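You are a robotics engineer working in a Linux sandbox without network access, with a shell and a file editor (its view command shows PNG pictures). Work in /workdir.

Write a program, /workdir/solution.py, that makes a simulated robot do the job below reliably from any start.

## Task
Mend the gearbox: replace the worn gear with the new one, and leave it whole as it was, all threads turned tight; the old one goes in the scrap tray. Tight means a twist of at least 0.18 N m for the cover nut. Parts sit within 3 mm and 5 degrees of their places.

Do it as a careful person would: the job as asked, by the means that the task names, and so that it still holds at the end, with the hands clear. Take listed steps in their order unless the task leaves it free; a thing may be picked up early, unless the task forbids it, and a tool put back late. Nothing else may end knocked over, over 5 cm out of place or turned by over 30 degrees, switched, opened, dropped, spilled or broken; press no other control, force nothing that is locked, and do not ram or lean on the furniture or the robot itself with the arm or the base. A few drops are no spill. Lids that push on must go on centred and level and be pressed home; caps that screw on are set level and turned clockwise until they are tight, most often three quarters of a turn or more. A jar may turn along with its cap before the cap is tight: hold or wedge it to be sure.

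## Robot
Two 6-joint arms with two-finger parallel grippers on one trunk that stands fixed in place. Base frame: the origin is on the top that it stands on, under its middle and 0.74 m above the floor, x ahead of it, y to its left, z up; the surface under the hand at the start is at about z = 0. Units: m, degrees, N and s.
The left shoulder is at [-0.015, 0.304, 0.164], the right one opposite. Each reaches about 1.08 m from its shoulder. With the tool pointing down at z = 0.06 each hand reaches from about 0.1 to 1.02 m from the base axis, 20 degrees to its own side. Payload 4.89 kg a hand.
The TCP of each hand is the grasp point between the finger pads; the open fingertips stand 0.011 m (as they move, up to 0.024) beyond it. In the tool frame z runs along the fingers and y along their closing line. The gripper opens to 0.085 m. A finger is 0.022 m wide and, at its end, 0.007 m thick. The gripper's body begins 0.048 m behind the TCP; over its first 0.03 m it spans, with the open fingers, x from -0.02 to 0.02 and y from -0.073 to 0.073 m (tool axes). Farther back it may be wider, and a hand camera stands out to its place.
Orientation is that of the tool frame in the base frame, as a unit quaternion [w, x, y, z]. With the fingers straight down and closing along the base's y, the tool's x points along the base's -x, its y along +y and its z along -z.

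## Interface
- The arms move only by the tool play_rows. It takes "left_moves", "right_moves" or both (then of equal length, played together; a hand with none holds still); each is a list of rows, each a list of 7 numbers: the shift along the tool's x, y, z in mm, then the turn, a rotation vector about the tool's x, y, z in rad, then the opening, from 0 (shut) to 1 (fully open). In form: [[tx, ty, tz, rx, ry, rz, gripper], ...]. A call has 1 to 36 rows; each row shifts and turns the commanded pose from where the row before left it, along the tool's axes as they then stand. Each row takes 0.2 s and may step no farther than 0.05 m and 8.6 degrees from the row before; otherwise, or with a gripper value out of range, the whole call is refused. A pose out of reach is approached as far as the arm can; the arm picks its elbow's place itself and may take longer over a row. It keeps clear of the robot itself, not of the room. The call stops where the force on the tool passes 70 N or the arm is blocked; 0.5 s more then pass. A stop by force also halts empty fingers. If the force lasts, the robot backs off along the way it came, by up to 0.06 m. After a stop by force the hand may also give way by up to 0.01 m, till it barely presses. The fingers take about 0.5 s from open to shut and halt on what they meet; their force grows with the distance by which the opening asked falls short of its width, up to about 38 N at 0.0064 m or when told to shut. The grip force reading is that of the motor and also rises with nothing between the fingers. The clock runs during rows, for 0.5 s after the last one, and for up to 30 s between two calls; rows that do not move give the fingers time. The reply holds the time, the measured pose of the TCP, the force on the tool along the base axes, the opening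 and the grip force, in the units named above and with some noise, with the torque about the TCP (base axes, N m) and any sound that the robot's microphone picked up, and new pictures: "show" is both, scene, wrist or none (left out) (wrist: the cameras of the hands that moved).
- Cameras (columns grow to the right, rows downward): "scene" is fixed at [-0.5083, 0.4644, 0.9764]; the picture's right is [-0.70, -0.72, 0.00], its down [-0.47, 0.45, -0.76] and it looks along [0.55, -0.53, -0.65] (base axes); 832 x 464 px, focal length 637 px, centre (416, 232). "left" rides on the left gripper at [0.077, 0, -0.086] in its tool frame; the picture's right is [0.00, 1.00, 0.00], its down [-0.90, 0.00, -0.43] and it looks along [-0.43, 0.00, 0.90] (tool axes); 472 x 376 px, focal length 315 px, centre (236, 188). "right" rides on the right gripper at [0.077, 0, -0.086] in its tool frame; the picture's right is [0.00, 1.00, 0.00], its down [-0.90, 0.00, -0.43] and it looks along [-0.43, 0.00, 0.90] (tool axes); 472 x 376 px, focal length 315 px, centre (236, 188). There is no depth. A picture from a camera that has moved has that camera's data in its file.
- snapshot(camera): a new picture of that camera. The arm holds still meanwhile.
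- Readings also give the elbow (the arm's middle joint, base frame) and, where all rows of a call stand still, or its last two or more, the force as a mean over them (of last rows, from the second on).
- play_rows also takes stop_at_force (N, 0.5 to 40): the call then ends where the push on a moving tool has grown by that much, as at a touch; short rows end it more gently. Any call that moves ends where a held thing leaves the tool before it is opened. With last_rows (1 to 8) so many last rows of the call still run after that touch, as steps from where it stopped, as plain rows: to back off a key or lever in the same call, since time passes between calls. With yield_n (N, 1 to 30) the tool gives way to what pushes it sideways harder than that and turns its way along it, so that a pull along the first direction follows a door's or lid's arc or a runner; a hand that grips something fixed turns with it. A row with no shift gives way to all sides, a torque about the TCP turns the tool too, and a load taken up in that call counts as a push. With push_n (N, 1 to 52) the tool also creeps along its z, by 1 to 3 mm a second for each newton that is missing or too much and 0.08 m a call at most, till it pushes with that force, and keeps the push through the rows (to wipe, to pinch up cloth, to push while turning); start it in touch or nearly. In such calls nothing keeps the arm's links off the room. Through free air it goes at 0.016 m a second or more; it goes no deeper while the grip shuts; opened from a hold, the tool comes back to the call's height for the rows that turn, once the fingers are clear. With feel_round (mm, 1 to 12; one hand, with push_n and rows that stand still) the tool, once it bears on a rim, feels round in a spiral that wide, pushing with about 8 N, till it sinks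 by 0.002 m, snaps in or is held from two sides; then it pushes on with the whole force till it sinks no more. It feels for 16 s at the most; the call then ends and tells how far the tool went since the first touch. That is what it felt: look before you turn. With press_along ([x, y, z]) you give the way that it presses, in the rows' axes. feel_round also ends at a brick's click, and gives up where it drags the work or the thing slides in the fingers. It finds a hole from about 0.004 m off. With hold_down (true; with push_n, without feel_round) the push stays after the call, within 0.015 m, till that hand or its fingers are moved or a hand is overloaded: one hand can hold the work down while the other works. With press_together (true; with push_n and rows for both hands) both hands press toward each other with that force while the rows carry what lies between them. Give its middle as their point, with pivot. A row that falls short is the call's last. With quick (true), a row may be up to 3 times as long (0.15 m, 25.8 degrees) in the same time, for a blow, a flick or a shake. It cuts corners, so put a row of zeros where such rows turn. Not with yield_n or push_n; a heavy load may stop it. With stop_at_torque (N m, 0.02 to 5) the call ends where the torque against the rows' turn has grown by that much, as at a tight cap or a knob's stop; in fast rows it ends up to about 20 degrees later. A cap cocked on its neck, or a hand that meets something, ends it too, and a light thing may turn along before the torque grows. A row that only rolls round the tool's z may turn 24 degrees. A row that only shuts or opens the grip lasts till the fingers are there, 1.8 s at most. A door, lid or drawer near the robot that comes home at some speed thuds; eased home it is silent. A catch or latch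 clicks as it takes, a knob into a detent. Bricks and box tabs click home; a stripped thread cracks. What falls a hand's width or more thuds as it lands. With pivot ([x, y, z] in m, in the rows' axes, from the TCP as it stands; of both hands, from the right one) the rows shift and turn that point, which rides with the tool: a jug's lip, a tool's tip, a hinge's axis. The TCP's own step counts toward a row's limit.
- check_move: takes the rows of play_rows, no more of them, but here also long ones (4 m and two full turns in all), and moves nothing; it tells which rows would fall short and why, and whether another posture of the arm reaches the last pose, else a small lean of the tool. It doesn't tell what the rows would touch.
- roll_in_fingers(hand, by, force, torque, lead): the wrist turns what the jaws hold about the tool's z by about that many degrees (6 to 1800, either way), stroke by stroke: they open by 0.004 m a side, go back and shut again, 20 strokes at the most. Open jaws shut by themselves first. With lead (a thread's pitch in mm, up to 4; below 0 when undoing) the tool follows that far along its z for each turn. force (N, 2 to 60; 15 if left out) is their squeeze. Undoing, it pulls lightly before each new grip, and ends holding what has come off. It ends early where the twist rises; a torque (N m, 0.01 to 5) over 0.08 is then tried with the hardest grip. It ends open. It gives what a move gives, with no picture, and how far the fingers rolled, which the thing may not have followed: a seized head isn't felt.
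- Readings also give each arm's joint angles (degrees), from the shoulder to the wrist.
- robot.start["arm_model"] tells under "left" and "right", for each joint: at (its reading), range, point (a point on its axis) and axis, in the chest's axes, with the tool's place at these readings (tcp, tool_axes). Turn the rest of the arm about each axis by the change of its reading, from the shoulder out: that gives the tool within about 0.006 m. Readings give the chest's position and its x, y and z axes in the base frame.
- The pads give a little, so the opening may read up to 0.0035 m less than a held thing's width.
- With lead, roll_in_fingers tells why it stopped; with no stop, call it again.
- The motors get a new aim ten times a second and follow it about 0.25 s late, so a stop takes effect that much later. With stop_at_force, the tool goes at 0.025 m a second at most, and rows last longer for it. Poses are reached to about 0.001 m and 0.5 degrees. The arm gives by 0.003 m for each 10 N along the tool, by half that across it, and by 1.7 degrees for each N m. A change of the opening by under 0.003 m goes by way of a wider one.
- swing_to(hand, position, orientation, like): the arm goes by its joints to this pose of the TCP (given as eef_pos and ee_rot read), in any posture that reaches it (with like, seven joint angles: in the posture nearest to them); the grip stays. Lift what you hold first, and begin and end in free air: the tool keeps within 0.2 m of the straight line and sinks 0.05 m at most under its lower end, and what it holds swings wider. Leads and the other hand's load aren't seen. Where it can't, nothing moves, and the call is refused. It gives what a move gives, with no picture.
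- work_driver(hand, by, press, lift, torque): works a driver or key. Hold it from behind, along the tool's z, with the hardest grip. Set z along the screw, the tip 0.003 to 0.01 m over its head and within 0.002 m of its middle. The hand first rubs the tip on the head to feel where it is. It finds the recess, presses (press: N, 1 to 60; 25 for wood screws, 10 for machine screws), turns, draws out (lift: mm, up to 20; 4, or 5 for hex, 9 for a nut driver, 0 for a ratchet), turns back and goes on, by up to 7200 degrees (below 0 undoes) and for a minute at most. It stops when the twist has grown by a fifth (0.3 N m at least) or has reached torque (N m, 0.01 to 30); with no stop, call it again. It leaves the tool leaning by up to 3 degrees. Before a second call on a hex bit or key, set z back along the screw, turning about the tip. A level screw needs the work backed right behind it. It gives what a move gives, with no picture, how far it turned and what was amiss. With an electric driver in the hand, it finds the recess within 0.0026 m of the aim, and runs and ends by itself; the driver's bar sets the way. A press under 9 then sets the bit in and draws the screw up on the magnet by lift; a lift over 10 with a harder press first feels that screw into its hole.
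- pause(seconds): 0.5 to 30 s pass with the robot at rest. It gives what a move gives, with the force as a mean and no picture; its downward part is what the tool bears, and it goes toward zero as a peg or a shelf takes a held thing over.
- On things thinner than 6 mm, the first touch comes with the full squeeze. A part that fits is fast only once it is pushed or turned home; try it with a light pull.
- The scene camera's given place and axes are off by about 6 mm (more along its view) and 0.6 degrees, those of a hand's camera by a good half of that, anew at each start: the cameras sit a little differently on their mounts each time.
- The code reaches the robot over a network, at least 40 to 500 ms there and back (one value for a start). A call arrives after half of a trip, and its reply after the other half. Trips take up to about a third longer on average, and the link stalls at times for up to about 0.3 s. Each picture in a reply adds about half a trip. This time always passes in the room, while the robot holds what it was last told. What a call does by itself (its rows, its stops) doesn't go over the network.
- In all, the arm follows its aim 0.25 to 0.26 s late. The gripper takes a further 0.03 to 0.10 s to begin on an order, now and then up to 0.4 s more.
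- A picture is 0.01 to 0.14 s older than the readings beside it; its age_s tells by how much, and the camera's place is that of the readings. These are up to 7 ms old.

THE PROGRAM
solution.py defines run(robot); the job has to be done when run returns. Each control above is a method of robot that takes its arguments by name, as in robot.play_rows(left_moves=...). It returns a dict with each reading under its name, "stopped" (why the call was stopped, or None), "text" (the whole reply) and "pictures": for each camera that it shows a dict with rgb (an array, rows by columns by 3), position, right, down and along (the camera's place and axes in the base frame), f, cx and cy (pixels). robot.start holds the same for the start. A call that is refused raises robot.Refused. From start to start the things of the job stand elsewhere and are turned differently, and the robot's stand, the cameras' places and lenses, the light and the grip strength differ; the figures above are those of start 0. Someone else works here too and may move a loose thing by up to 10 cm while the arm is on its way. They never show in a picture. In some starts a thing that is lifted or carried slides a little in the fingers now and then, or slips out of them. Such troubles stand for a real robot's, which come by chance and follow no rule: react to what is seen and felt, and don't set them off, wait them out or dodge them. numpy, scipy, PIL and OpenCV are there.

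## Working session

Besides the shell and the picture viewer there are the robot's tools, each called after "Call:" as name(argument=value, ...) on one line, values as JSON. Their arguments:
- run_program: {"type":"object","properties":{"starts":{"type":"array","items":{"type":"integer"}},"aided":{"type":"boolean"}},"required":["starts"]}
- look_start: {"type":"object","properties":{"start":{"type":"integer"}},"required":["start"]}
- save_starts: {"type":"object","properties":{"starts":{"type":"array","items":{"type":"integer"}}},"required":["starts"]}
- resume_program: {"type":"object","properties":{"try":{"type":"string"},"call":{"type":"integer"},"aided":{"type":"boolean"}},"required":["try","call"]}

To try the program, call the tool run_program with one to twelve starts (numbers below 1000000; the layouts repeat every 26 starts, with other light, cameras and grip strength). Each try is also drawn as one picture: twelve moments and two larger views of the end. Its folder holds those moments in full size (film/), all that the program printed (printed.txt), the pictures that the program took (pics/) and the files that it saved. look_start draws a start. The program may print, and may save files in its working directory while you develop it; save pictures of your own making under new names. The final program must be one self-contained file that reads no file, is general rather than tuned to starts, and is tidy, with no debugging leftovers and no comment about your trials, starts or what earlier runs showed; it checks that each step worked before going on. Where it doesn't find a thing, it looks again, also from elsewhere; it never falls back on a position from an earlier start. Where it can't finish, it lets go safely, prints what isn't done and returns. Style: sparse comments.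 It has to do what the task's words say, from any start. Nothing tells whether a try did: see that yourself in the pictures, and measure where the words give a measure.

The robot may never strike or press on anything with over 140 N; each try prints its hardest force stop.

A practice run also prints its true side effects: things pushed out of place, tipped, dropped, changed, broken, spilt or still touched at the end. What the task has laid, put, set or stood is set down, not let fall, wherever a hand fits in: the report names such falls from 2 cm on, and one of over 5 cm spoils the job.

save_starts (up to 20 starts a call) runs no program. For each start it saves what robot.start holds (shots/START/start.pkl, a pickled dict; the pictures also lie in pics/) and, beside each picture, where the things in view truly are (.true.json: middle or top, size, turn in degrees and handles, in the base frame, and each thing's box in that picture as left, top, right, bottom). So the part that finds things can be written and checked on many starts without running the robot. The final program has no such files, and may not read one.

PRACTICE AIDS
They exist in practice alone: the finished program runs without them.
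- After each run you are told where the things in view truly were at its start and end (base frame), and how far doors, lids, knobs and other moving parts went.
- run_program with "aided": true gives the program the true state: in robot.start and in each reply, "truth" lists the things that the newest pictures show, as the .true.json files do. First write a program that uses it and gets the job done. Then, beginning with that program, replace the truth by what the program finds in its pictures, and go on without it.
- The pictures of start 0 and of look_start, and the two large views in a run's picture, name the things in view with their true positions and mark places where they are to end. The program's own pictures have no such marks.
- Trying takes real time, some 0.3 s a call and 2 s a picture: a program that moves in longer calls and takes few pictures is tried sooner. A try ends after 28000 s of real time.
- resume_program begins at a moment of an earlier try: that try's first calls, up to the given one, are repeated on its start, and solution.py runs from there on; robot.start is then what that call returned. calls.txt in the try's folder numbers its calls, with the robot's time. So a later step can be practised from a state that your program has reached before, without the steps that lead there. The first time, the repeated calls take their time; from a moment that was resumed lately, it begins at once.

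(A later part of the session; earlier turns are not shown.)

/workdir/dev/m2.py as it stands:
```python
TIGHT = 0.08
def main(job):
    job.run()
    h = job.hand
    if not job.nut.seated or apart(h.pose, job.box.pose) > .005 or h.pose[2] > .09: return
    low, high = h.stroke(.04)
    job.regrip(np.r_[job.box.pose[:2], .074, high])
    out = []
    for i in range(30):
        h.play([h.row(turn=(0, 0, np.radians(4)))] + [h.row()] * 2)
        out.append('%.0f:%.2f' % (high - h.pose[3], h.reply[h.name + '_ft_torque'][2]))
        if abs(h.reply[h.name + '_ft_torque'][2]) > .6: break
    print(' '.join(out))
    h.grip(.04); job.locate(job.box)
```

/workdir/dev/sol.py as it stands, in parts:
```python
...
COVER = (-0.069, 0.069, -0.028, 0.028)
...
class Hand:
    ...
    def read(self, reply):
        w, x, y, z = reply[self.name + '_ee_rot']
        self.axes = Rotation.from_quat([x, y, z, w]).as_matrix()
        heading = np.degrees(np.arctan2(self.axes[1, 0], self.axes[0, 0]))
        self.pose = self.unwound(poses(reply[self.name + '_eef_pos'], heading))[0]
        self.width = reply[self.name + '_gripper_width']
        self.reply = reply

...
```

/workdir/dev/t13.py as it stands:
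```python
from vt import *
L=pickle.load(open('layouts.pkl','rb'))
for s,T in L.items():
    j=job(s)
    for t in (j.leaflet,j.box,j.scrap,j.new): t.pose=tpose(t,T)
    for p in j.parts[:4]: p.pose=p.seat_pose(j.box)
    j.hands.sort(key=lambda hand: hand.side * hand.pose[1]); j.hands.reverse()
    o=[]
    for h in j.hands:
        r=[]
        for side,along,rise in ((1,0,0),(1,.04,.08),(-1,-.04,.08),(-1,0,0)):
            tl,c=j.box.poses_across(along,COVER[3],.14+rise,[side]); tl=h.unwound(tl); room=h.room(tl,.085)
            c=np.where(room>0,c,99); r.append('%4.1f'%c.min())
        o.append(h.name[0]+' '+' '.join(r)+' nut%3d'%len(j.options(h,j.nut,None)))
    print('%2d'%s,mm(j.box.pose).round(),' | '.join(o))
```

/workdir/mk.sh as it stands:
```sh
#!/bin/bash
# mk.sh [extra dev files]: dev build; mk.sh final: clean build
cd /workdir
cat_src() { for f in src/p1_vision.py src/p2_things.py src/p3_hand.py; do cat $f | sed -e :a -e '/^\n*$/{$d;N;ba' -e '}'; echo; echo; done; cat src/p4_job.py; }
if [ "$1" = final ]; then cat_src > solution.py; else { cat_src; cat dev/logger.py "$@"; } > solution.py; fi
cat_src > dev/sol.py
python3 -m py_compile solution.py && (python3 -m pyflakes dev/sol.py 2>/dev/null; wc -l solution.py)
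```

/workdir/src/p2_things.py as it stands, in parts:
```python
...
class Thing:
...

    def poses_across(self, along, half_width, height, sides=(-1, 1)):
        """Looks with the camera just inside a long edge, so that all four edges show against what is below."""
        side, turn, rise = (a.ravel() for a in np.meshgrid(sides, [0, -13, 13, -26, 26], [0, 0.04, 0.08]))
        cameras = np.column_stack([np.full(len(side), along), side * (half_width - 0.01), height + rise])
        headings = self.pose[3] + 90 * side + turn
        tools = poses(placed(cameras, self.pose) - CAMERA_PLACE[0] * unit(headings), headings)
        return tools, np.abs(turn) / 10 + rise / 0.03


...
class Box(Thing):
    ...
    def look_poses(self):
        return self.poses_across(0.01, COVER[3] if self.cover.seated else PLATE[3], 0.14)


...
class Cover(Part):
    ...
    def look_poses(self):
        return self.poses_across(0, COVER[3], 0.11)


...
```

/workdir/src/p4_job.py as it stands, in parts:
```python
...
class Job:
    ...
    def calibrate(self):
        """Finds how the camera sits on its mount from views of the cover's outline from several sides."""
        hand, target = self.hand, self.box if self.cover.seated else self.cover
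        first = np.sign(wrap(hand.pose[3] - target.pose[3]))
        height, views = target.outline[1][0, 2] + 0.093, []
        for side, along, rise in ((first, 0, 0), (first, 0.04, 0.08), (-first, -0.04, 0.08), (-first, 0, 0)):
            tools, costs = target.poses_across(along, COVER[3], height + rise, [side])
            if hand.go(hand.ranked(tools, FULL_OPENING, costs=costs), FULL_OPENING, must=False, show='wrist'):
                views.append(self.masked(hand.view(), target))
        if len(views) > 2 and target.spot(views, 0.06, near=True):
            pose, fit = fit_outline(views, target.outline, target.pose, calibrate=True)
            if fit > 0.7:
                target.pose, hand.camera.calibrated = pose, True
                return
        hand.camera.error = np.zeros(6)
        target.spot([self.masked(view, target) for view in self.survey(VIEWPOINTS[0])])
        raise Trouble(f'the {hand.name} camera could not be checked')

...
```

```bash
cd /workdir; python3 - <<'EOF'
p='src/p2_things.py'; s=open(p).read()
s=s.replace('''    def poses_across(self, along, half_width, height, sides=(-1, 1)):''','''    def poses_across(self, alongs, half_width, height, sides=(-1, 1)):''')
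s=s.replace('''        side, turn, rise = (a.ravel() for a in np.meshgrid(sides, [0, -13, 13, -26, 26], [0, 0.04, 0.08]))
        cameras = np.column_stack([np.full(len(side), along), side * (half_width - 0.01), height + rise])
''','''        along, side, turn, rise = map(np.ravel, np.meshgrid(alongs, sides, [0, -13, 13, -26, 26], [0, 0.04, 0.08]))
        cameras = np.column_stack([along, side * (half_width - 0.01), height + rise])
''')
s=s.replace("self.poses_across(0.01, COVER","self.poses_across([0.01], COVER").replace("self.poses_across(0, COVER[3], 0.11)","self.poses_across([0], COVER[3], 0.108)")
open(p,'w').write(s)
p='src/p4_job.py'; s=open(p).read()
s=s.replace('''        for side, along, rise in ((first, 0, 0), (first, 0.04, 0.08), (-first, -0.04, 0.08), (-first, 0, 0)):
            tools, costs = target.poses_across(along, COVER[3], height + rise, [side])
''','''        for side, rise in ((first, 0), (first, 0.08), (-first, 0.08), (-first, 0)):
            tools, costs = target.poses_across([-rise / 2, rise / 2], COVER[3], height + rise, [side])
''')
open(p,'w').write(s)
EOF
./mk.sh dev/m2.py; cd dev; sed -i 's/j.box.poses_across(along,/j.box.poses_across([-along,along],/' t13.py; python3 t13.py | grep -c 99.0
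```

```text
1206 solution.py
1
```

Call:
run_program(starts=[46,33,27], aided=true)

```text
start 46: the program ran to its end; ended at 440 s after 269 calls; force stops 0; side effects: none; picture: runs/016_start46/film.png
truly, at the start (base frame, m): gearbox housing middle [0.224, -0.017, 0.029], turned -89.0 degrees; new gear middle [0.09, 0.208, 0.009], turned 118.0 degrees; gearbox cover middle [0.224, -0.035, 0.04], turned -89.0 degrees; cover nut middle [0.224, -0.035, 0.054], turned -89.0 degrees; scrap tray top [0.187, -0.21, 0.004], turned -92.0 degrees; gearbox leaflet middle [0.444, -0.025, 0.133], turned -99.0 degrees; white jack plug middle [0.538, 0.411, 0.006], turned -90.0 degrees; red jack plug middle [0.538, -0.431, 0.006], turned -90.0 degrees; yellow jack plug middle [0.538, 0.441, 0.006], turned -90.0 degrees; green jack plug middle [0.538, -0.459, 0.006], turned -90.0 degrees; blue jack plug middle [0.538, 0.471, 0.006], turned -90.0 degrees; white patch lead middle [0.385, 0.41, 0.003]; yellow patch lead middle [0.385, 0.44, 0.003]; red patch lead middle [0.385, -0.43, 0.003]; green patch lead middle [0.385, -0.46, 0.003]; blue patch lead middle [0.385, 0.47, 0.003]
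truly, at the end (base frame, m): gearbox housing middle [0.224, -0.017, 0.029], turned -89.0 degrees; new gear middle [0.224, -0.009, 0.028], turned 57.0 degrees; idler gear middle [0.224, -0.036, 0.035], turned 123.0 degrees; gearbox cover middle [0.306, 0.159, 0.008], turned -91.0 degrees; cover nut middle [0.133, -0.042, 0.007], turned -36.0 degrees; worn gear middle [0.191, -0.21, 0.013], turned -91.0 degrees; scrap tray top [0.187, -0.21, 0.004], turned -92.0 degrees; gearbox leaflet middle [0.444, -0.025, 0.133], turned -99.0 degrees; scrap tray middle [0.187, -0.21, 0.006], turned -92.0 degrees; spares tray middle [0.184, 0.183, 0.006], turned -77.0 degrees; red jack plug middle [0.232, -0.431, 0.006], turned -90.0 degrees; red patch lead middle [0.385, -0.43, 0.003]; green jack plug middle [0.232, -0.459, 0.006], turned -90.0 degrees; green patch lead middle [0.385, -0.46, 0.003]
Trouble: the fingers missed the idler.
Trouble: the idler slipped out of the fingers.
Trouble: the idler is not in its seat.
Trouble: the cover slipped out of the fingers.
Trouble: the cover is out of reach.
Trouble: the cover is out of reach.
Trouble: the cover is out of reach.
Trouble: the cover is out of reach.
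Trouble: the cover is out of reach.
Not done: put on the cover; put on the cover nut; tighten the cover nut.
clock 439.9 calls 269 cpu 29

start 33: the program ran to its end; ended at 313 s after 182 calls; force stops 0; side effects: none; picture: runs/016_start33/film.png
truly, at the start (base frame, m): gearbox housing middle [0.129, 0.007, 0.029], turned 107.0 degrees; new gear middle [0.016, -0.241, 0.013], turned 102.0 degrees; gearbox cover middle [0.124, 0.024, 0.04], turned 107.0 degrees; cover nut middle [0.124, 0.024, 0.054], turned 107.0 degrees; scrap tray top [0.023, 0.227, 0.004], turned 114.0 degrees
truly, at the end (base frame, m): gearbox housing middle [0.129, 0.007, 0.029], turned 108.0 degrees; new gear middle [0.016, -0.241, 0.013], turned 102.0 degrees; idler gear middle [0.222, -0.011, 0.007], turned 58.0 degrees; gearbox cover middle [0.168, -0.199, 0.008], turned 89.0 degrees; cover nut middle [0.213, 0.06, 0.007], turned 127.0 degrees; worn gear middle [0.131, -0.001, 0.028], turned 108.0 degrees; scrap tray top [0.023, 0.227, 0.004], turned 114.0 degrees; scrap tray middle [0.023, 0.227, 0.006], turned 114.0 degrees
Trouble: the right camera could not be checked.
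Trouble: the right camera could not be checked.
Trouble: the right camera could not be checked.
Trouble: the right camera could not be checked.
Trouble: the right camera could not be checked.
Trouble: the right camera could not be checked.
Not done: put the worn gear in the scrap tray; put on the new gear; put on the idler; put on the cover; put on the cover nut; tighten the cover nut.
clock 313.4 calls 182 cpu 41

start 27: the program ran to its end; ended at 451 s after 251 calls; force stops 4, the hardest at 70 N; side effects: gear cover is still touched; gear nut is still touched; picture: runs/016_start27/film.png
truly, at the start (base frame, m): gearbox housing middle [0.137, 0.1, 0.029], turned -95.0 degrees; new gear middle [0.235, 0.166, 0.009], turned 54.0 degrees; gearbox cover middle [0.136, 0.082, 0.04], turned -95.0 degrees; cover nut middle [0.136, 0.082, 0.054], turned -95.0 degrees; scrap tray top [0.14, -0.117, 0.004], turned -101.0 degrees; blue patch lead middle [0.385, 0.57, 0.003]; yellow patch lead middle [0.385, 0.54, 0.003]; gearbox leaflet middle [0.415, 0.062, 0.133], turned -100.0 degrees; white patch lead middle [0.385, 0.51, 0.003]; blue jack plug middle [0.538, 0.571, 0.006], turned -90.0 degrees; yellow jack plug middle [0.538, 0.541, 0.006], turned -90.0 degrees; white jack plug middle [0.538, 0.511, 0.006], turned -90.0 degrees; spares tray middle [0.189, 0.318, 0.006], turned -84.0 degrees
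truly, at the end (base frame, m): gearbox housing middle [0.221, 0.078, 0.029], turned -94.0 degrees; gearbox cover middle [0.22, 0.061, 0.04], turned -94.0 degrees; cover nut middle [0.22, 0.06, 0.059], turned -7.0 degrees; worn gear middle [0.14, -0.116, 0.013], turned -89.0 degrees; scrap tray top [0.14, -0.117, 0.004], turned -101.0 degrees; gearbox leaflet middle [0.415, 0.062, 0.133], turned -100.0 degrees; scrap tray middle [0.14, -0.117, 0.006], turned -101.0 degrees; spares tray middle [0.189, 0.318, 0.006], turned -84.0 degrees; red jack plug middle [0.232, -0.331, 0.006], turned -90.0 degrees; green jack plug middle [0.232, -0.359, 0.006], turned -90.0 degrees; red patch lead middle [0.385, -0.33, 0.003]
Trouble: the thread of the cover nut did not take.
Trouble: the left hand did not get there (stopped in row 7 (left hand): the force on the tool passed its limit at 70 N (the readings are from after the stop); the commanded pose is now the measured one).
Trouble: the left hand did not get there (stopped in row 4 (left hand): the force on the tool passed its limit at 70 N (the readings are from after the stop); the commanded pose is now the measured one).
Trouble: the left hand did not get there (None).
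Trouble: the left hand did not get there (stopped in row 5 (left hand): the force on the tool passed its limit at 70 N (the readings are from after the stop); the commanded pose is now the measured one).
Trouble: the left hand did not get there (stopped in row 4 (left hand): the force on the tool passed its limit at 70 N (the readings are from after the stop); the commanded pose is now the measured one).
Not done: put on the cover nut; tighten the cover nut.
clock 450.4 calls 251 cpu 31
```

```bash
cd /workdir; cut -c1-210 runs/016_start27/trace.txt | sed -n '14,400p' | grep -v "^   #.*l r[0-9]* show" | awk 'NR<60 || NR>100' | head -230
```

```text
    match 0.77
  > spot gearbox True [134.  84.   0. 265.] err [-1.4  1.9] 0.0
    match 0.96
  > spot scrap tray True [ 142. -116.    0.   78.] err [2. 1.] 179.0
    match 0.90
  > spot new gear True [234. 168.   0.   0.] err [-1.  2.] -54.0
== STEP take_off cover nut after call 13 clock 25.5
approach cover nut 
use left
calibrate
    match 0.85
  > spot gearbox True [134.  88.   0. 265.] err [-1.4  5.9] 0.0
    outline 0.94 CAL [0.03, 0.2, -0.3] [-2.  -0.6  0.8]
locate gearbox
    outline 0.99
  > measure gearbox True [135.3  82.3   0.  265.6] err [-0.1  0.2] 0.6
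   #25 50s l r4  [133.8  81.9  96.4] az-179.5 t0.3 F [-0.2, -1.0, -0.6] T 0.0 w40.5 
grasp cover nut
   #26 52s l r1 stop_at=6 [136.6  82.2  82.1] az-179.7 t0.3 F [-0.5, 0.3, 0.0] T -0.01 w40.5 
   #27 52s l r1  [136.6  82.1  74.7] az-179.7 t0.5 F [0.1, -0.1, 1.0] T 0.01 w40.5 
   #28 53s l r1  [134.7  81.8  73.6] az-179.5 t0.3 F [-0.1, 0.0, -0.2] T 0.0 w40.5 
   #29 54s l r1  [134.8  81.7  73.6] az-179.7 t0.3 F [0.4, -0.7, 0.8] T 0.01 w40.5 
   #30 55s l r1  [135.1  83.   74.7] az-179.7 t0.4 F [0.3, 0.3, 0.4] T 0.0 w40.5 
   #31 57s l r2  [135.   82.5  75.1] az-179.7 t0.4 F [-0.78, -2.11, 1.11] T 0.03 w25.5 
unscrew
   #32 58s l r2  [135.2  82.6  73.9] az-179.5 t0.5 F [0.07, -0.19, 0.43] T 0.0 w40.4 
   #33 61s l r10  [135.3  83.3  73.5] az-34.6 t0.2 F [0.5, -1.0, 0.0] T 0.01 w40.4 
   #34 62s l r1  [136.   82.3  74.6] az-34.3 t0.1 F [-1.0, 0.1, 0.9] T -0.03 w40.4 
   #35 63s l r1  [135.2  82.1  73.4] az-34.9 t0.2 F [-0.6, 0.8, -0.3] T -0.01 w40.4 
   #36 64s l r2  [135.7  82.4  73.9] az-34.8 t0.1 F [1.32, 1.3, 0.34] T 0.06 w24.2 
   #37 68s l r14  [135.5  82.3  74.9] az-74.9 t0.3 F [4.1, 1.7, -2.1] T 0.0 w23.7 
   #38 69s l r4  [135.3  82.3  74.9] az-74.9 t0.3 F [3.5, 0.86, -5.75] T -0.01 w23.7 
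   #39 70s l r1  [135.3  82.3  74.9] az-74.9 t0.3 F [4.0, 1.5, -5.3] T -0.04 w23.7 
   #40 72s l r2  [135.4  82.2  74.8] az-74.9 t0.2 F [0.04, 0.11, -0.07] T -0.03 w39.9 
   #41 76s l r14  [134.9  81.9  76.1] az-34.8 t0.3 F [0.3, 0.4, -0.3] T -0.03 w39.9 
   #42 76s l r1  [135.   81.9  75.3] az-34.6 t0.5 F [-0.6, -0.1, 0.1] T 0.01 w39.9 
   #43 78s l r2  [135.5  82.3  75.4] az-34.6 t0.3 F [1.37, 1.07, 0.46] T 0.01 w24.0 
   #44 81s l r14  [135.3  82.2  76.2] az-74.5 t0.0 F [0.0, -0.7, -2.7] T 0.01 w23.9 
   #45 83s l r4  [135.1  82.2  76.2] az-74.7 t0.1 F [0.14, -0.75, -9.58] T 0.03 w23.9 
   #46 84s l r1  [135.5  82.4  76.2] az-74.7 t0.1 F [-1.5, -0.9, -7.1] T -0.01 w23.9 
   #47 86s l r2  [135.5  82.3  76.2] az-74.7 t0.1 F [-0.06, 0.33, -0.21] T -0.03 w40.3 
   #48 90s l r14  [135.1  82.   78.2] az-34.7 t0.3 F [-0.2, -0.2, 0.4] T 0.02 w40.3 
   #49 91s l r1  [135.7  82.9  76. ] az-34.4 t0.2 F [0.1, 0.7, 0.7] T -0.01 w40.3 
   #50 92s l r1  [134.9  82.2  75.9] az-34.4 t0.3 F [0.4, 0.2, 0.9] T 0.01 w40.3 
   #51 93s l r2  [135.3  82.6  76.1] az-34.4 t0.4 F [1.02, 1.48, 0.94] T -0.03 w24.0 
   #52 97s l r14  [135.1  82.7  76.7] az-74.5 t0.2 F [0.8, 1.5, 0.9] T 0.0 w23.6 
   #53 98s l r4  [135.1  82.7  76.7] az-74.6 t0.1 F [0.59, -0.68, -6.35] T 0.02 w23.6 
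   #54 99s l r1  [135.1  82.7  76.7] az-74.6 t0.1 F [0.0, -0.7, -6.8] T 0.04 w23.6 
   #55 101s l r2  [135.1  82.7  76.7] az-74.7 t0.1 F [-0.04, -0.08, 0.06] T -0.02 w39.9 
   #56 104s l r14  [135.1  81.8  79.1] az-34.6 t0.4 F [0.2, -0.4, 0.1] T 0.0 w39.9 
   #57 105s l r1  [134.8  82.3  76.6] az-34.4 t0.2 F [-0.6, -0.8, -0.3] T 0.03 w39.9 
   #58 106s l r1  [135.4  82.8  76.3] az-34.9 t0.2 F [-0.1, 0.0, -0.2] T -0.04 w39.9 
   #59 107s l r1  [136.   81.6  76.4] az-34.4 t0.2 F [0.8, -0.2, -0.7] T -0.02 w39.9 
   #60 108s l r1  [134.9  82.4  77.9] az-34.7 t0.4 F [1.1, 0.1, -1.1] T 0.0 w39.9 
   #61 110s l r2  [135.1  82.7  77.9] az-34.7 t0.4 F [0.51, 0.92, 0.43] T 0.06 w24.4 
   #62 113s l r14  [135.2  82.9  78.8] az-74.4 t0.1 F [0.4, -0.9, 1.4] T 0.02 w23.5 
   #63 115s l r4  [135.2  82.9  78.8] az-74.5 t0.2 F [0.77, -1.03, -6.24] T 0.06 w23.5 
   #64 116s l r1  [135.2  82.9  78.8] az-74.5 t0.1 F [1.8, -2.9, -4.6] T 0.04 w23.5 
   #65 117s l r2  [135.2  82.9  78.8] az-74.5 t0.2 F [-0.03, 0.1, -0.16] T -0.03 w39.8 
   #101 186s l r2  [135.2  83.   55.2] az-94.8 t0.4 F [-0.03, 0.24, 0.19] T 0.0 w55.7 
lift cover
   #102 188s l r1 stop_at=9 [135.  83.  74.] az-94.9 t0.3 F [0.3, -0.1, -0.2] T -0.01 w55.7 
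park cover
set_down cover 
   #104 195s l r18  [ 306.7 -234.7   43. ] az-149.7 t0.2 F [0.1, -0.4, -0.8] T -0.03 w55.7 
   #105 199s l r14 push_n=4.0 [ 306.5 -234.9   23.2] az-149.7 t0.3 F [-0.36, 0.04, 0.26] T -0.02 w55.7 
   #106 200s l r5 push_n=4.0 [ 306.4 -234.6   23.2] az-149.7 t0.3 F [-0.31, 0.66, 3.65] T -0.02 w55.7 
   #107 202s l r2  [ 306.4 -234.5   21.8] az-149.7 t0.3 F [0.02, 0.1, 0.42] T -0.01 w70.4 
== STEP take_off idler after call 107 clock 201.7
approach idler 
use left
locate gearbox
    outline 0.65
  > measure gearbox True [134.8  83.2   0.  265.1] err [-0.6  0.2] 0.1
   #111 208s l r10  [136.   82.9  85.1] az-125.3 t0.3 F [-0.7, 0.1, 1.0] T 0.01 w25.6 
grasp idler
   #112 210s l r1 stop_at=6 [134.1  82.5  69. ] az-124.8 t0.3 F [-0.3, 0.2, 0.2] T 0.0 w25.6 
   #113 211s l r1  [135.5  83.2  67. ] az-125.2 t0.4 F [-0.6, -0.4, 0.1] T 0.0 w25.6 
   #114 212s l r1  [135.7  83.1  68.2] az-125.9 t0.3 F [0.5, 0.7, 0.7] T 0.0 w25.6 
   #115 212s l r1  [134.5  83.5  68. ] az-125.4 t0.3 F [-0.1, -0.2, 0.1] T -0.02 w25.6 
   #116 215s l r8 push_n=3 [134.4  82.8  60.7] az-125.4 t0.3 F [0.02, -0.1, 0.09] T 0.0 w25.6 
   #117 216s l r3 push_n=3 [134.7  82.8  59.8] az-125.4 t0.3 F [-0.04, 0.04, 1.79] T 0.0 w25.6 
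   #118 218s l r3 push_n=3 [134.7  82.8  59.8] az-125.4 t0.3 F [0.08, 0.31, 2.52] T 0.01 w25.6 
   #119 219s l r2  [134.7  82.9  60.2] az-125.3 t0.3 F [-0.19, 0.89, 5.61] T 0.0 w15.4 
lift idler
   #120 221s l r2 stop_at=9 [134.2  83.9  92.3] az-125.4 t0.2 F [0.2, 0.4, 0.5] T -0.04 w15.4 
park idler
set_down idler 
   #122 227s l r11  [ 40.3 113.7  52.2] az-179.7 t0.3 F [0.0, 0.5, -0.5] T 0.0 w15.4 
   #123 230s l r14 push_n=4.0 [ 40.3 113.5  34.9] az-179.7 t0.3 F [0.18, -0.24, -0.07] T -0.02 w15.4 
   #124 232s l r7 push_n=4.0 [ 40.3 113.5  32.3] az-179.7 t0.1 F [-0.27, 0.44, 2.98] T 0.01 w15.3 
   #125 234s l r2  [ 40.2 113.6  32.3] az-179.7 t0.3 F [-0.09, 0.02, -0.15] T 0.01 w26.5 
== STEP discard worn gear after call 125 clock 234.1
approach worn gear scrap tray
use left
locate gearbox
    outline 0.65
  > measure gearbox True [135.5  83.6   0.  265. ] err [1.1 0.5] -0.0
   #129 240s l r10  [138.2 108.3  73.7] az-125.5 t0.3 F [-0.4, -0.1, -0.3] T 0.01 w26.2 
grasp worn gear
   #130 241s l r1 stop_at=6 [137.8 109.1  58.1] az-125.4 t0.1 F [0.1, 0.2, 0.0] T -0.01 w26.2 
   #131 244s l r7 push_n=3 [137.8 109.3  52.3] az-125.4 t0.2 F [0.07, -0.07, 0.23] T 0.03 w26.2 
   #132 245s l r3 push_n=3 [137.8 109.   50.6] az-125.4 t0.2 F [-0.41, 0.14, 1.36] T 0.01 w26.2 
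   #133 246s l r3 push_n=3 [137.8 108.9  50.6] az-125.4 t0.2 F [-0.72, 0.61, 3.13] T -0.01 w26.2 
   #134 248s l r2  [137.7 109.   51.3] az-125.4 t0.1 F [-1.49, 1.25, 5.18] T 0.01 w11.1 
lift worn gear
   #135 249s l r2 stop_at=9 [137.4 108.9  76.3] az-125.4 t0.2 F [-0.8, -0.4, -0.3] T 0.04 w11.1 
locate scrap tray
    match 1.00
  > spot scrap tray True [ 140. -118.    0.   78.] err [-0. -1.] 179.0
  > measure scrap tray True [ 140. -118.    0.   78.] err [-0. -1.] 179.0
set_down worn gear 
   #139 255s l r5  [ 140.2 -115.3   56.1] az-120.0 t0.3 F [0.7, -0.4, 0.3] T -0.03 w11.1 
   #140 258s l r14 push_n=4.0 [ 140.1 -115.3   36.4] az-120.0 t0.3 F [-0.01, -0.15, -0.15] T -0.01 w11.1 
   #141 260s l r5 push_n=4.0 [ 140.1 -115.5   36.3] az-120.0 t0.3 F [-0.23, 1.03, 3.91] T 0.0 w11.1 
   #142 262s l r2  [ 140.  -115.4   36.3] az-120.0 t0.3 F [0.0, -0.1, -0.04] T -0.01 w25.6 
locate worn gear
    teeth 0.93 [ 139.8 -115.2   10. ]
  > measure worn gear True [ 139.8 -115.2    0.     0. ] err [-0.2  0.8] 89.0
    teeth 0.89 [ 139.7 -115.1   10. ]
  > measure worn gear True [ 139.7 -115.1    0.     0. ] err [-0.3  0.9] 89.0
== STEP put_on new gear after call 146 clock 266.1
approach new gear gearbox
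use left
locate new gear
    teeth 0.86 [234.8 166.3  10. ]
  > measure new gear True [234.8 166.3   0.    0. ] err [-0.2  0.3] -54.0
   #150 273s l r6  [235.7 165.9  56.1] az-135.0 t0.2 F [-0.9, -0.1, -0.2] T -0.02 w26.1 
grasp new gear
   #151 274s l r1 stop_at=6 [235.6 166.6  39.8] az-135.0 t0.2 F [0.2, 0.7, -0.7] T -0.01 w26.1 
   #152 275s l r1  [234.6 166.2  39.9] az-135.0 t0.2 F [-0.5, 0.3, 0.7] T -0.02 w26.1 
   #153 277s l r8 push_n=3 [234.4 166.2  32.2] az-135.0 t0.2 F [0.2, -0.07, 0.04] T 0.01 w26.1 
   #154 279s l r3 push_n=3 [234.7 166.   31.8] az-135.0 t0.1 F [0.0, 0.01, 2.53] T 0.03 w26.1 
   #155 280s l r2  [235.1 166.   32.2] az-135.0 t0.0 F [-0.86, 0.45, 6.65] T -0.02 w10.7 
lift new gear
   #156 282s l r1 stop_at=9 [235.1 165.6  40.6] az-135.0 t0.1 F [-0.4, -0.3, -0.2] T 0.03 w10.7 
insert new gear
locate gearbox
    outline 0.70
  > measure gearbox True [135.1  83.1   0.  265. ] err [ 0.7 -0. ] -0.0
   #160 288s l r10  [137.  110.1  80. ] az-125.1 t0.1 F [-0.3, 0.3, -0.2] T 0.04 w10.7 
   #161 289s l r1  [138.1 108.4  79.9] az-125.1 t0.2 F [-0.3, 0.1, 0.0] T 0.0 w10.7 
   #162 290s l r1  [137.  108.7  79.9] az-125.2 t0.3 F [-0.1, 0.2, -0.6] T 0.0 w10.7 
   #163 293s l r14 push_n=4.0,yield_n=1 [137.5 108.4  62.3] az-125.1 t0.3 F [0.02, -0.06, -0.02] T -0.01 w10.7 
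   #164 297s l r14 push_n=4.0,yield_n=1 [137.  108.7  51.1] az-125.1 t0.3 F [-0.14, 0.21, 1.41] T -0.01 w10.7 
   #165 299s l r6 push_n=4.0,yield_n=1 [137.1 108.6  51.1] az-125.1 t0.3 F [-0.32, 0.39, 3.76] T 0.02 w10.7 
   #166 300s l r2  [137.1 108.8  50.7] az-125.2 t0.3 F [0.11, -0.23, 3.94] T 0.0 w25.8 
locate gearbox
    outline 0.67
  > measure gearbox True [135.4  82.8   0.  265. ] err [ 0.9 -0.3] 0.0
    teeth 0.96 [137.  109.3  27. ]
  > in_seat new gear True
== STEP put_on idler after call 168 clock 303.3
approach idler gearbox
use left
locate idler
    teeth 0.61 [ 39.6 114.1  10. ]
  > measure idler True [ 39.6 114.1   0.    0. ] err [-1.4 -0.9] 150.0
    teeth 0.62 [ 40.  115.7  10. ]
  > measure idler True [ 40.  115.7   0.    0. ] err [-1.   0.7] 150.0
   #174 311s l r6  [ 37.4 115.4  54.7] az179.9 t0.3 F [0.7, -0.5, 0.6] T -0.03 w25.9 
grasp idler
   #175 312s l r1 stop_at=6 [ 39.8 114.5  40.7] az179.9 t0.3 F [0.2, -0.7, 0.8] T 0.0 w25.9 
   #176 313s l r1  [ 40.3 116.2  39.6] az179.9 t0.2 F [0.1, 0.8, 0.6] T 0.02 w25.9 
   #177 314s l r1  [ 41.2 117.   39.7] az179.9 t0.4 F [0.1, -0.5, 0.5] T 0.02 w25.9 
   #178 315s l r1  [ 40.7 114.1  39.7] az179.9 t0.3 F [0.1, 0.5, -0.5] T 0.01 w25.9 
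   #179 316s l r1  [ 40.4 116.9  39.6] az179.9 t0.2 F [1.1, -0.5, -0.1] T 0.01 w25.9 
   #180 318s l r8 push_n=3 [ 40.5 116.8  32.9] az179.9 t0.3 F [0.0, -0.01, -0.17] T 0.02 w25.9 
   #181 320s l r3 push_n=3 [ 40.5 116.6  31.8] az179.9 t0.3 F [-0.3, -0.24, 2.1] T 0.05 w25.9 
   #182 321s l r2  [ 40.5 116.4  32.2] az179.9 t0.2 F [0.28, -0.56, 5.35] T 0.01 w15.3 
lift idler
   #183 322s l r1 stop_at=9 [ 39.8 117.5  40. ] az179.9 t0.3 F [-0.1, -0.1, 1.1] T 0.02 w15.3 
insert idler
locate gearbox
    outline 0.68
  > measure gearbox True [135.4  83.    0.  265. ] err [ 0.9 -0. ] 0.0
   #187 329s l r10  [135.9  82.3  96.1] az-125.3 t0.3 F [-0.1, 0.5, 0.0] T -0.01 w15.3 
   #188 330s l r1  [135.8  84.2  95.8] az-125.3 t0.4 F [0.4, 0.1, -0.2] T 0.01 w15.3 
   #189 331s l r1  [134.9  83.6  96. ] az-125.3 t0.2 F [-0.4, 0.4, -0.1] T -0.01 w15.3 
   #190 332s l r1  [136.1  83.4  95.8] az-125.3 t0.3 F [0.0, -0.4, -0.4] T 0.02 w15.3 
   #191 335s l r14 push_n=4.0,yield_n=1 [135.1  82.9  81.2] az-125.3 t0.2 F [-0.44, 0.01, 0.15] T -0.04 w15.3 
   #192 339s l r14 push_n=4.0,yield_n=1 [135.2  82.9  64.6] az-125.3 t0.2 F [-0.23, -0.04, -0.06] T -0.01 w15.3 
   #193 341s l r9 push_n=4.0,yield_n=1 [134.9  82.8  60. ] az-125.3 t0.2 F [-0.29, 0.67, 2.34] T 0.02 w15.3 
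   #194 343s l r6 push_n=4.0,yield_n=1 [134.9  82.8  60. ] az-125.3 t0.2 F [-0.58, 0.74, 3.55] T -0.02 w15.3 
   #195 349s l r2  [134.9  82.8  59.5] az-125.3 t0.3 F [-0.47, 0.83, 5.15] T 0.02 w26.1 
locate gearbox
    outline 0.65
  > measure gearbox True [135.3  83.2   0.  265. ] err [0.9 0.1] 0.0
    teeth 0.49 [135.4  82.6  36. ]
  > in_seat idler True
== STEP put_on cover after call 197 clock 352.2
approach cover gearbox
use left
locate cover
    outline 1.00
  > measure cover True [ 306.7 -234.4    0.   210.3] err [-0.3  0.6] 0.3
   #201 360s l r15  [ 306.1 -233.4   47.3] az-149.7 t0.2 F [-0.4, 0.4, 0.8] T 0.04 w70.4 
grasp cover
   #202 361s l r1 stop_at=6 [ 306.4 -235.4   31.7] az-149.7 t0.2 F [-0.2, -0.1, 0.7] T 0.01 w70.4 
   #203 362s l r1  [ 306.6 -234.6   22.4] az-149.7 t0.3 F [-0.4, 0.0, 0.1] T 0.03 w70.4 
   #204 363s l r2  [ 306.5 -234.7   22.4] az-149.7 t0.2 F [-0.32, 0.14, 0.39] T 0.04 w55.8 
lift cover
   #205 364s l r1 stop_at=9 [ 306.1 -234.4   32.4] az-149.7 t0.4 F [0.4, 0.1, -0.6] T 0.01 w55.8 
insert cover
locate gearbox
    outline 0.76
  > measure gearbox True [136.5  83.9   0.  265.1] err [2.1 0.8] 0.1
   #209 373s l r14  [136.5  83.6  76.6] az-95.1 t0.7 F [0.5, -0.3, -0.3] T 0.0 w55.8 
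   #210 377s l r14 push_n=4.0,yield_n=1 [136.5  83.4  67.4] az-95.1 t0.7 F [-0.05, 0.27, 1.76] T -0.01 w55.8 
   #211 380s l r14 push_n=4.0,yield_n=1 [136.6  83.4  67.4] az-95.1 t0.7 F [-0.05, 0.34, 3.4] T -0.03 w55.8 
   #212 384s l r2 push_n=6,feel_ro=4 [135.   82.8  54.5] az-95.1 t0.4 F [-0.84, -0.17, 2.97] T 0.02 w55.8 the left tool went since the first touch: [-0.0017, -0.001, -0.0129] | stopped in row 2 (left hand): it 
   #213 386s l r6 push_n=4.0,yield_n=1 [135.1  82.7  54.4] az-95.1 t0.3 F [-0.33, 0.96, 3.48] T 0.06 w55.8 
   #214 388s l r2  [135.1  82.7  54.5] az-95.1 t0.4 F [0.0, 0.02, 0.2] T 0.01 w70.4 
locate gearbox
    outline 0.97
  > measure gearbox True [135.   82.9   0.  265.1] err [ 0.6 -0.2] 0.1
    outline 0.98
  > in_seat cover True
== STEP put_on cover nut after call 216 clock 392.2
approach cover nut gearbox
use left
locate cover nut
    outline 1.00
  > measure cover nut True [233.8  53.4   0.  300.1] err [-0.2  0.4] -23.9
   #220 396s l r5  [233.9  55.   48. ] az179.8 t0.1 F [-0.6, 0.1, 0.7] T 0.0 w39.7 
grasp cover nut
   #221 398s l r1 stop_at=6 [233.1  53.4  35. ] az179.8 t0.2 F [0.8, 0.4, -1.1] T -0.01 w39.7 
   #222 399s l r1  [233.4  52.8  27. ] az179.8 t0.6 F [0.4, -0.6, 0.1] T 0.0 w39.7 
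   #223 400s l r1  [233.3  52.8  27.1] az179.8 t0.1 F [-0.6, 0.1, -0.1] T 0.01 w39.7 
   #224 401s l r1  [234.   54.2  27.2] az179.8 t0.1 F [0.4, 0.1, 0.6] T 0.02 w39.7 
```

View /workdir/runs/016_start27/film.png

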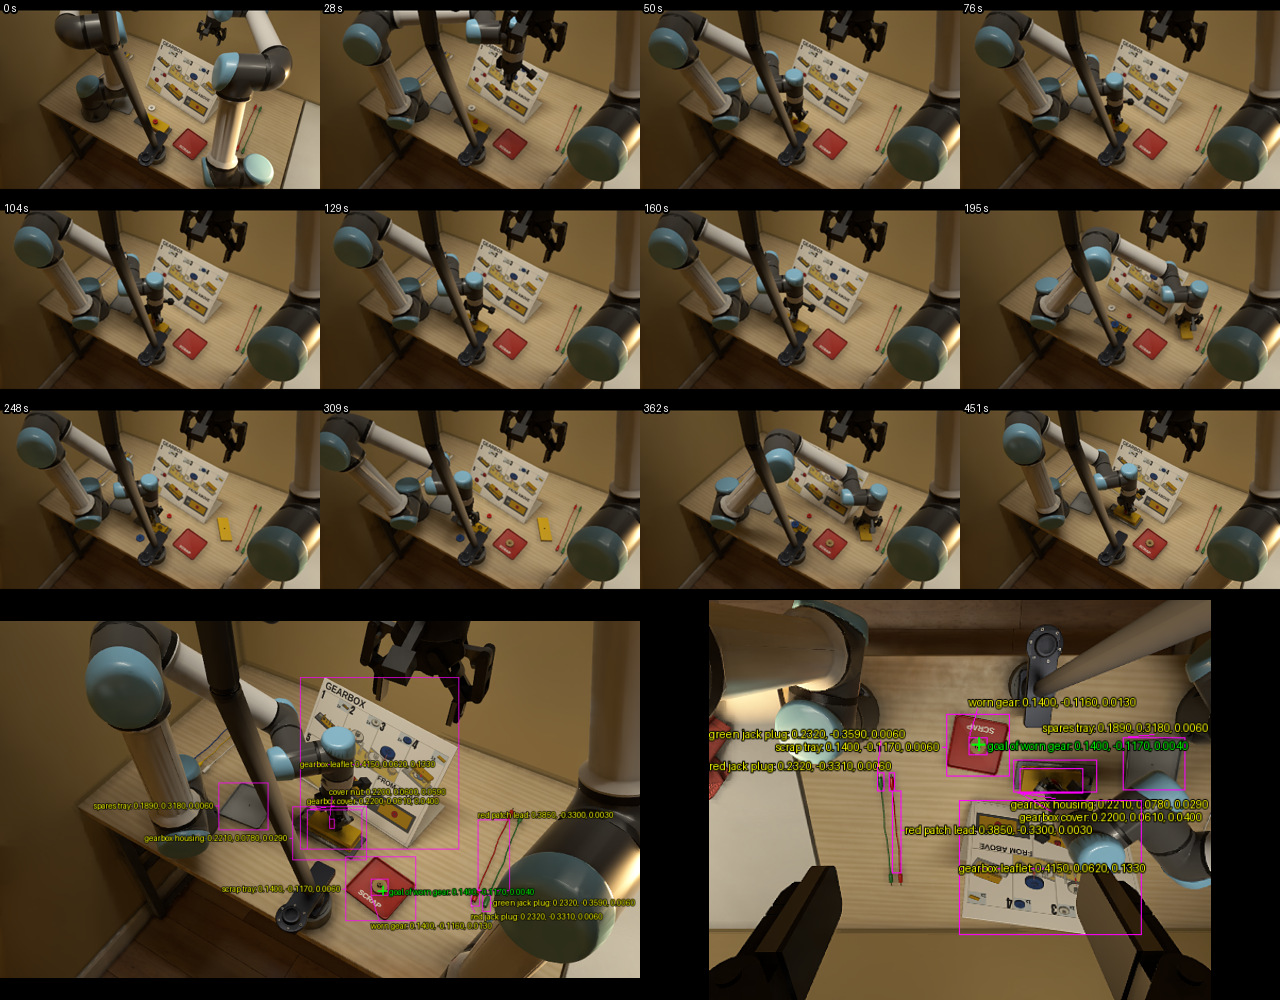

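```bash
cd /workdir; cut -c1-230 runs/016_start27/trace.txt | sed -n '/#224 /,$p'; cut -c1-200 runs/016_start27/trace.txt | sed -n '/#72 /,/#101 /p'
```

```text
   #224 401s l r1  [234.   54.2  27.2] az179.8 t0.1 F [0.4, 0.1, 0.6] T 0.02 w39.7 
   #225 402s l r1  [233.4  52.6  27.2] az179.8 t0.4 F [-0.2, -0.3, 0.3] T -0.02 w39.7 
   #226 403s l r2  [233.4  52.6  27.1] az179.8 t0.4 F [-0.02, -0.29, 0.29] T 0.0 w25.3 
lift cover nut
   #227 404s l r1 stop_at=9 [233.5  52.8  36.8] az179.8 t0.1 F [-0.7, -0.4, -0.7] T 0.02 w25.3 
insert cover nut
locate gearbox
   #229 406s l r6 show=wrist [192.1  67.  139.6] az175.4 t0.0 F [-0.3, 0.0, 1.2] T -0.01 w25.3 
    outline 0.92
  > measure gearbox True [135.   82.8   0.  265. ] err [ 0.6 -0.3] 0.0
   #231 409s l r5  [134.7  83.   92.2] az179.7 t0.3 F [-0.5, 0.9, 0.1] T 0.0 w25.3 
   #232 412s l r12 push_n=4.0,yield_n=1 [134.6  83.2  79.9] az179.7 t0.2 F [-0.3, 0.12, 1.22] T -0.01 w25.3 
   #233 413s l r3 push_n=4.0,yield_n=1 [134.6  83.2  79.9] az179.7 t0.2 F [-0.27, 0.08, 3.37] T -0.03 w25.3 
start_thread
   #234 415s l r5  [135.   83.   79.1] az-75.4 t0.1 F [2.2, -0.7, 0.7] T -0.28 w25.7 
   #235 419s l r14 push_n=5 [135.2  83.   78.2] az-35.2 t0.1 F [-0.1, 1.5, 4.0] T -0.02 w25.7 
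   #236 421s l r4  [135.2  83.   78.3] az-34.9 t0.1 F [0.35, 0.21, 0.04] T -0.03 w25.7 
!! Trouble: the thread of the cover nut did not take.
recover
   #237 422s l r2 stop_at=9 [134.1  83.1  78.1] az-34.8 t0.2 F [-3.7, 0.4, 1.0] T 0.01 w25.7 stopped in row 1 (left hand): the force on the tool changed by as much as was asked; the commanded pose now lies on the row's line, as fa
park cover nut
set_down cover nut 
   #239 427s l r7  [224.3  60.4  71.2] az-30.4 t0.5 F [-0.4, 1.8, -1.0] T -0.03 w23.9 stops so far: 1, the hardest at 70 N | stopped in row 7 (left hand): the force on the tool passed its limit at 70 N (the readings are from after
!! Trouble: the left hand did not get there (stopped in row 7 (left hand): the force on the tool passed its limit at 70 N (the readings are from after the stop); the commanded pose is now the measured one).
recover
   #240 429s l r2 stop_at=9 [222.5  60.2 100.5] az-30.4 t0.1 F [-0.7, 0.1, -13.2] T -0.01 w23.9 stops so far: 1, the hardest at 70 N
park cover nut
set_down cover nut 
   #242 433s l r4  [220.8  59.   70.9] az-29.9 t0.4 F [-0.9, -0.6, -10.8] T -0.03 w23.9 stops so far: 2, the hardest at 70 N | stopped in row 4 (left hand): the force on the tool passed its limit at 70 N (the readings are from aft
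!! Trouble: the left hand did not get there (stopped in row 4 (left hand): the force on the tool passed its limit at 70 N (the readings are from after the stop); the commanded pose is now the measured one).
recover
   #243 434s l r2 stop_at=9 [220.8  59.5 100.3] az-29.9 t0.2 F [0.1, 0.7, -12.9] T 0.0 w23.9 stops so far: 2, the hardest at 70 N
park cover nut
set_down cover nut 
   #245 439s l r4  [221.4  58.9  70.3] az-29.9 t0.5 F [-10.6, 11.1, 54.1] T -0.03 w23.9 stops so far: 2, the hardest at 70 N
!! Trouble: the left hand did not get there (None).
recover
   #246 441s l r2 stop_at=9 [220.9  59.2  75.8] az-29.9 t0.3 F [1.0, 0.2, -13.0] T 0.01 w23.9 stops so far: 2, the hardest at 70 N
park cover nut
set_down cover nut 
   #248 445s l r5  [221.2  58.7  70.6] az-29.9 t0.2 F [0.0, -0.9, -13.1] T -0.03 w23.9 stops so far: 3, the hardest at 70 N | stopped in row 5 (left hand): the force on the tool passed its limit at 70 N (the readings are from afte
!! Trouble: the left hand did not get there (stopped in row 5 (left hand): the force on the tool passed its limit at 70 N (the readings are from after the stop); the commanded pose is now the measured one).
recover
   #249 447s l r2 stop_at=9 [220.5  59.6 100.1] az-29.9 t0.2 F [-0.2, 0.5, -13.7] T -0.02 w23.2 stops so far: 3, the hardest at 70 N
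park cover nut
set_down cover nut 
   #251 450s l r4  [221.6  59.1  70.7] az-29.9 t0.1 F [0.0, -0.9, -11.9] T 0.0 w23.6 stops so far: 4, the hardest at 70 N | stopped in row 4 (left hand): the force on the tool passed its limit at 70 N (the readings are from after 
!! Trouble: the left hand did not get there (stopped in row 4 (left hand): the force on the tool passed its limit at 70 N (the readings are from after the stop); the commanded pose is now the measured one).
!! Not done: put on the cover nut; tighten the cover nut.
!! clock 450.4 calls 251 cpu 31
   #72 131s l r2  [134.9  82.2  79.4] az-74.2 t0.0 F [-0.02, -0.26, -0.15] T 0.0 w40.0 
   #73 135s l r14  [135.2  82.2  80.8] az-34.6 t0.2 F [0.6, -0.1, -0.1] T 0.04 w40.0 
   #74 136s l r1  [135.5  82.2  78.5] az-34.6 t0.3 F [-0.1, 1.2, -0.4] T 0.04 w40.0 
   #75 137s l r2  [135.4  82.7  78.7] az-34.4 t0.3 F [-0.04, 1.54, 0.5] T 0.05 w24.7 
   #76 140s l r14  [135.6  81.2  79.5] az-74.5 t0.3 F [2.8, -3.4, -4.1] T -0.01 w23.8 
   #77 142s l r4  [134.7  81.9  79.8] az-74.5 t0.2 F [-0.74, -1.26, -9.19] T 0.01 w23.8 
   #78 143s l r1  [135.8  81.7  79.8] az-74.6 t0.1 F [-1.3, 0.4, -7.3] T 0.02 w23.8 
   #79 145s l r2  [135.6  81.7  79.7] az-74.5 t0.2 F [-0.57, 0.32, -0.26] T 0.01 w39.9 
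   #80 149s l r14  [135.2  81.7  81.1] az-35.2 t0.2 F [0.5, -0.4, 0.0] T -0.02 w39.9 
   #81 150s l r1  [135.8  82.   79.3] az-34.4 t0.3 F [0.5, -0.1, -1.1] T 0.02 w39.9 
   #82 151s l r1  [135.5  83.   79.3] az-34.4 t0.2 F [0.3, -0.5, 0.2] T 0.01 w39.9 
   #83 152s l r1  [134.9  81.7  79.3] az-35.0 t0.3 F [0.2, 0.8, 0.6] T 0.0 w39.9 
   #84 152s l r1  [134.3  82.6  79.2] az-34.6 t0.2 F [0.1, -0.1, 1.2] T -0.02 w39.9 
   #85 154s l r2  [135.1  83.   79.5] az-34.4 t0.1 F [1.67, 1.64, 1.03] T 0.0 w23.9 
   #86 157s l r14  [135.   82.6  80.3] az-74.5 t0.3 F [-0.3, -0.8, 1.3] T 0.01 w23.9 
   #87 159s l r4  [135.1  82.6  82.2] az-74.6 t0.2 F [0.26, 0.28, -0.21] T -0.04 w23.9 
lift cover nut
   #88 160s l r1 stop_at=9 [134.8  82.9  97.2] az-74.6 t0.4 F [0.0, -0.2, -1.2] T -0.01 w23.9 
park cover nut
set_down cover nut 
   #90 165s l r8  [233.8  53.6  47. ] az-59.9 t0.5 F [0.0, 0.1, -0.3] T 0.0 w23.6 
   #91 169s l r14 push_n=4.0 [234.   53.3  28.9] az-59.9 t0.5 F [-0.08, -0.07, -0.21] T 0.01 w23.6 
   #92 171s l r7 push_n=4.0 [234.   53.2  27.3] az-59.9 t0.3 F [-0.4, 0.42, 3.07] T 0.01 w23.6 
   #93 172s l r2  [233.9  53.4  26.4] az-59.9 t0.3 F [-0.2, 0.18, 1.05] T -0.01 w40.2 
== STEP take_off cover after call 93 clock 172.3
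approach cover 
use left
locate gearbox
   #95 177s l r19 show=wrist [192.9  67.7 139. ] az175.6 t0.4 F [-0.3, 0.6, 0.1] T 0.03 w84.9 
    outline 0.92
  > measure gearbox True [134.8  83.3   0.  265.2] err [-0.6  0.2] 0.2
   #97 181s l r14  [133.   83.3  77.5] az-94.8 t0.2 F [0.0, -0.3, 0.0] T 0.0 w70.0 
grasp cover
   #98 182s l r1 stop_at=6 [134.7  82.9  63.1] az-94.8 t0.2 F [0.5, -0.5, -0.6] T -0.01 w70.0 
   #99 183s l r1  [135.7  83.6  55.1] az-94.8 t0.2 F [-0.6, -0.3, -0.3] T -0.04 w70.0 
   #100 184s l r1  [135.   82.9  55.1] az-94.9 t0.2 F [-0.1, -0.3, 0.2] T -0.04 w70.0 
   #101 186s l r2  [135.2  83.   55.2] az-94.8 t0.4 F [-0.03, 0.24, 0.19] T 0.0 w55.7 
```

```bash
cd /workdir; cut -c1-200 runs/016_start46/trace.txt | grep -v "^   #"  | sed -n '10,200p'
```

```text
    match 0.91
  > spot new gear True [ 90. 208.   0.   0.] err [0. 0.] -118.0
== STEP take_off cover nut after call 13 clock 21.9
approach cover nut 
use right
calibrate
    match 0.93
  > spot gearbox True [226. -32.   0. 270.] err [1.7 3. ] -1.0
    outline 0.96 CAL [-0.2, 0.07, 0.06] [ 2.4 -3.   1.9]
locate gearbox
    outline 1.00
  > measure gearbox True [224.4 -35.4   0.  270.6] err [ 0.1 -0.4] -0.4
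grasp cover nut
unscrew
lift cover nut
park cover nut
set_down cover nut 
== STEP take_off cover after call 89 clock 148.2
approach cover 
use right
locate gearbox
    outline 1.00
  > measure gearbox True [223.8 -35.8   0.  270.6] err [-0.5 -0.8] -0.4
grasp cover
lift cover
park cover
set_down cover 
== STEP take_off idler after call 105 clock 177.6
approach idler 
use right
locate gearbox
    outline 0.86
  > measure gearbox True [224.4 -36.    0.  270.7] err [ 0.1 -1. ] -0.3
grasp idler
lift idler
park idler
set_down idler 
== STEP discard worn gear after call 119 clock 203.1
approach worn gear scrap tray
use left
survey 
    match 0.83
  > spot leaflet True [154.  28.   0. 351.] err [2.8 6.6] 0.0
calibrate
    match 0.99
  > spot cover True [311.7 161.    0.  270.1] err [ 1.7 -0. ] 0.1
    outline 1.00 CAL [-0.51, -0.31, 0.57] [-1.5 -3.2 -2.2]
locate gearbox
    outline 0.86
  > measure gearbox True [224.5 -35.7   0.  270.5] err [ 0.2 -0.7] -0.5
grasp worn gear
lift worn gear
locate scrap tray
    match 1.00
  > spot scrap tray True [ 188. -210.    0.   87.] err [1. 0.] 179.0
  > measure scrap tray True [ 188. -210.    0.   87.] err [1. 0.] 179.0
set_down worn gear 
locate worn gear
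    teeth 0.95 [ 191.1 -209.3   10. ]
  > measure worn gear True [ 191.1 -209.3    0.     0. ] err [0.1 0.7] 91.0
    teeth 0.94 [ 191.  -209.2   10. ]
  > measure worn gear True [ 191.  -209.2    0.     0. ] err [0.  0.8] 91.0
== STEP put_on new gear after call 159 clock 267.2
approach new gear gearbox
use right
locate new gear
    teeth 0.98 [ 89.3 207.7  10. ]
  > measure new gear True [ 89.3 207.7   0.    0. ] err [-0.7 -0.3] -118.0
grasp new gear
lift new gear
insert new gear
locate gearbox
    outline 0.81
  > measure gearbox True [224.6 -36.1   0.  270.7] err [ 0.3 -1.1] -0.3
locate gearbox
    outline 0.86
  > measure gearbox True [224.6 -36.2   0.  270.7] err [ 0.3 -1.2] -0.3
    teeth 0.98 [224.2  -9.5  27. ]
  > in_seat new gear True
== STEP put_on idler after call 186 clock 314.8
approach idler gearbox
use right
locate idler
    teeth 0.73 [123.8  29.8  10. ]
  > measure idler True [123.8  29.8   0.    0. ] err [-0.2 -1.2] 85.0
    teeth 0.71 [124.2  29.6  10. ]
  > measure idler True [124.2  29.6   0.    0. ] err [ 0.2 -1.4] 85.0
grasp idler
!! Trouble: the fingers missed the idler.
recover
approach idler gearbox
use right
locate idler
    teeth 0.22 [164.2  39.3  10. ]
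  > measure idler False [124.2  29.6   0.    0. ] err [ 66.2 -26.4] 84.0
    teeth 0.25 [85.1 25.5 10. ]
  > measure idler False [124.2  29.6   0.    0. ] err [ 66.2 -26.4] 84.0
survey 
    match 0.83
  > spot leaflet True [150.  16.   0. 351.] err [-1.2 -5.4] 0.0
    match 0.91
  > spot idler True [58. 56.  0.  0.] err [-0.  0.] 84.0
    teeth 0.67 [58.2 54.3 10. ]
  > measure idler True [58.2 54.3  0.   0. ] err [ 0.2 -1.7] 84.0
grasp idler
lift idler
insert idler
locate gearbox
!! Trouble: the idler slipped out of the fingers.
recover
locate gearbox
    outline 0.86
  > measure gearbox True [224.  -36.4   0.  270.7] err [-0.3 -1.4] -0.3
approach idler gearbox
use right
locate idler
    teeth 0.59 [124.5  24.   10. ]
  > measure idler True [124.5  24.    0.    0. ] err [-0.5 -1. ] 178.0
    teeth 0.72 [124.9  23.6  10. ]
  > measure idler True [124.9  23.6   0.    0. ] err [-0.1 -1.4] 178.0
grasp idler
lift idler
insert idler
locate gearbox
    outline 0.86
  > measure gearbox True [224.4 -36.1   0.  270.7] err [ 0.1 -1.1] -0.3
locate gearbox
    outline 0.86
  > measure gearbox True [224.6 -36.    0.  270.7] err [ 0.2 -1. ] -0.3
    teeth 0.53 [223.1 -35.   36. ]
  > in_seat idler False
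!! Trouble: the idler is not in its seat.
recover
locate gearbox
    outline 0.86
  > measure gearbox True [224.2 -36.1   0.  270.7] err [-0.1 -1.1] -0.3
    teeth 0.67 [223.8 -36.5  36. ]
  > in_seat idler True
== STEP put_on cover after call 253 clock 420.1
approach cover gearbox
use right
locate cover
    outline 1.00
  > measure cover True [309.7 160.7   0.  270.2] err [-0.3 -0.3] 0.2
grasp cover
lift cover
insert cover
locate gearbox
!! Trouble: the cover slipped out of the fingers.
recover
locate gearbox
    outline 0.86
  > measure gearbox True [224.4 -36.2   0.  270.7] err [ 0.1 -1.2] -0.3
approach cover gearbox
!! Trouble: the cover is out of reach.
recover
approach cover gearbox
!! Trouble: the cover is out of reach.
recover
approach cover gearbox
!! Trouble: the cover is out of reach.
recover
approach cover gearbox
!! Trouble: the cover is out of reach.
recover
approach cover gearbox
!! Trouble: the cover is out of reach.
!! Not done: put on the cover; put on the cover nut; tighten the cover nut.
!! clock 439.9 calls 269 cpu 29
```

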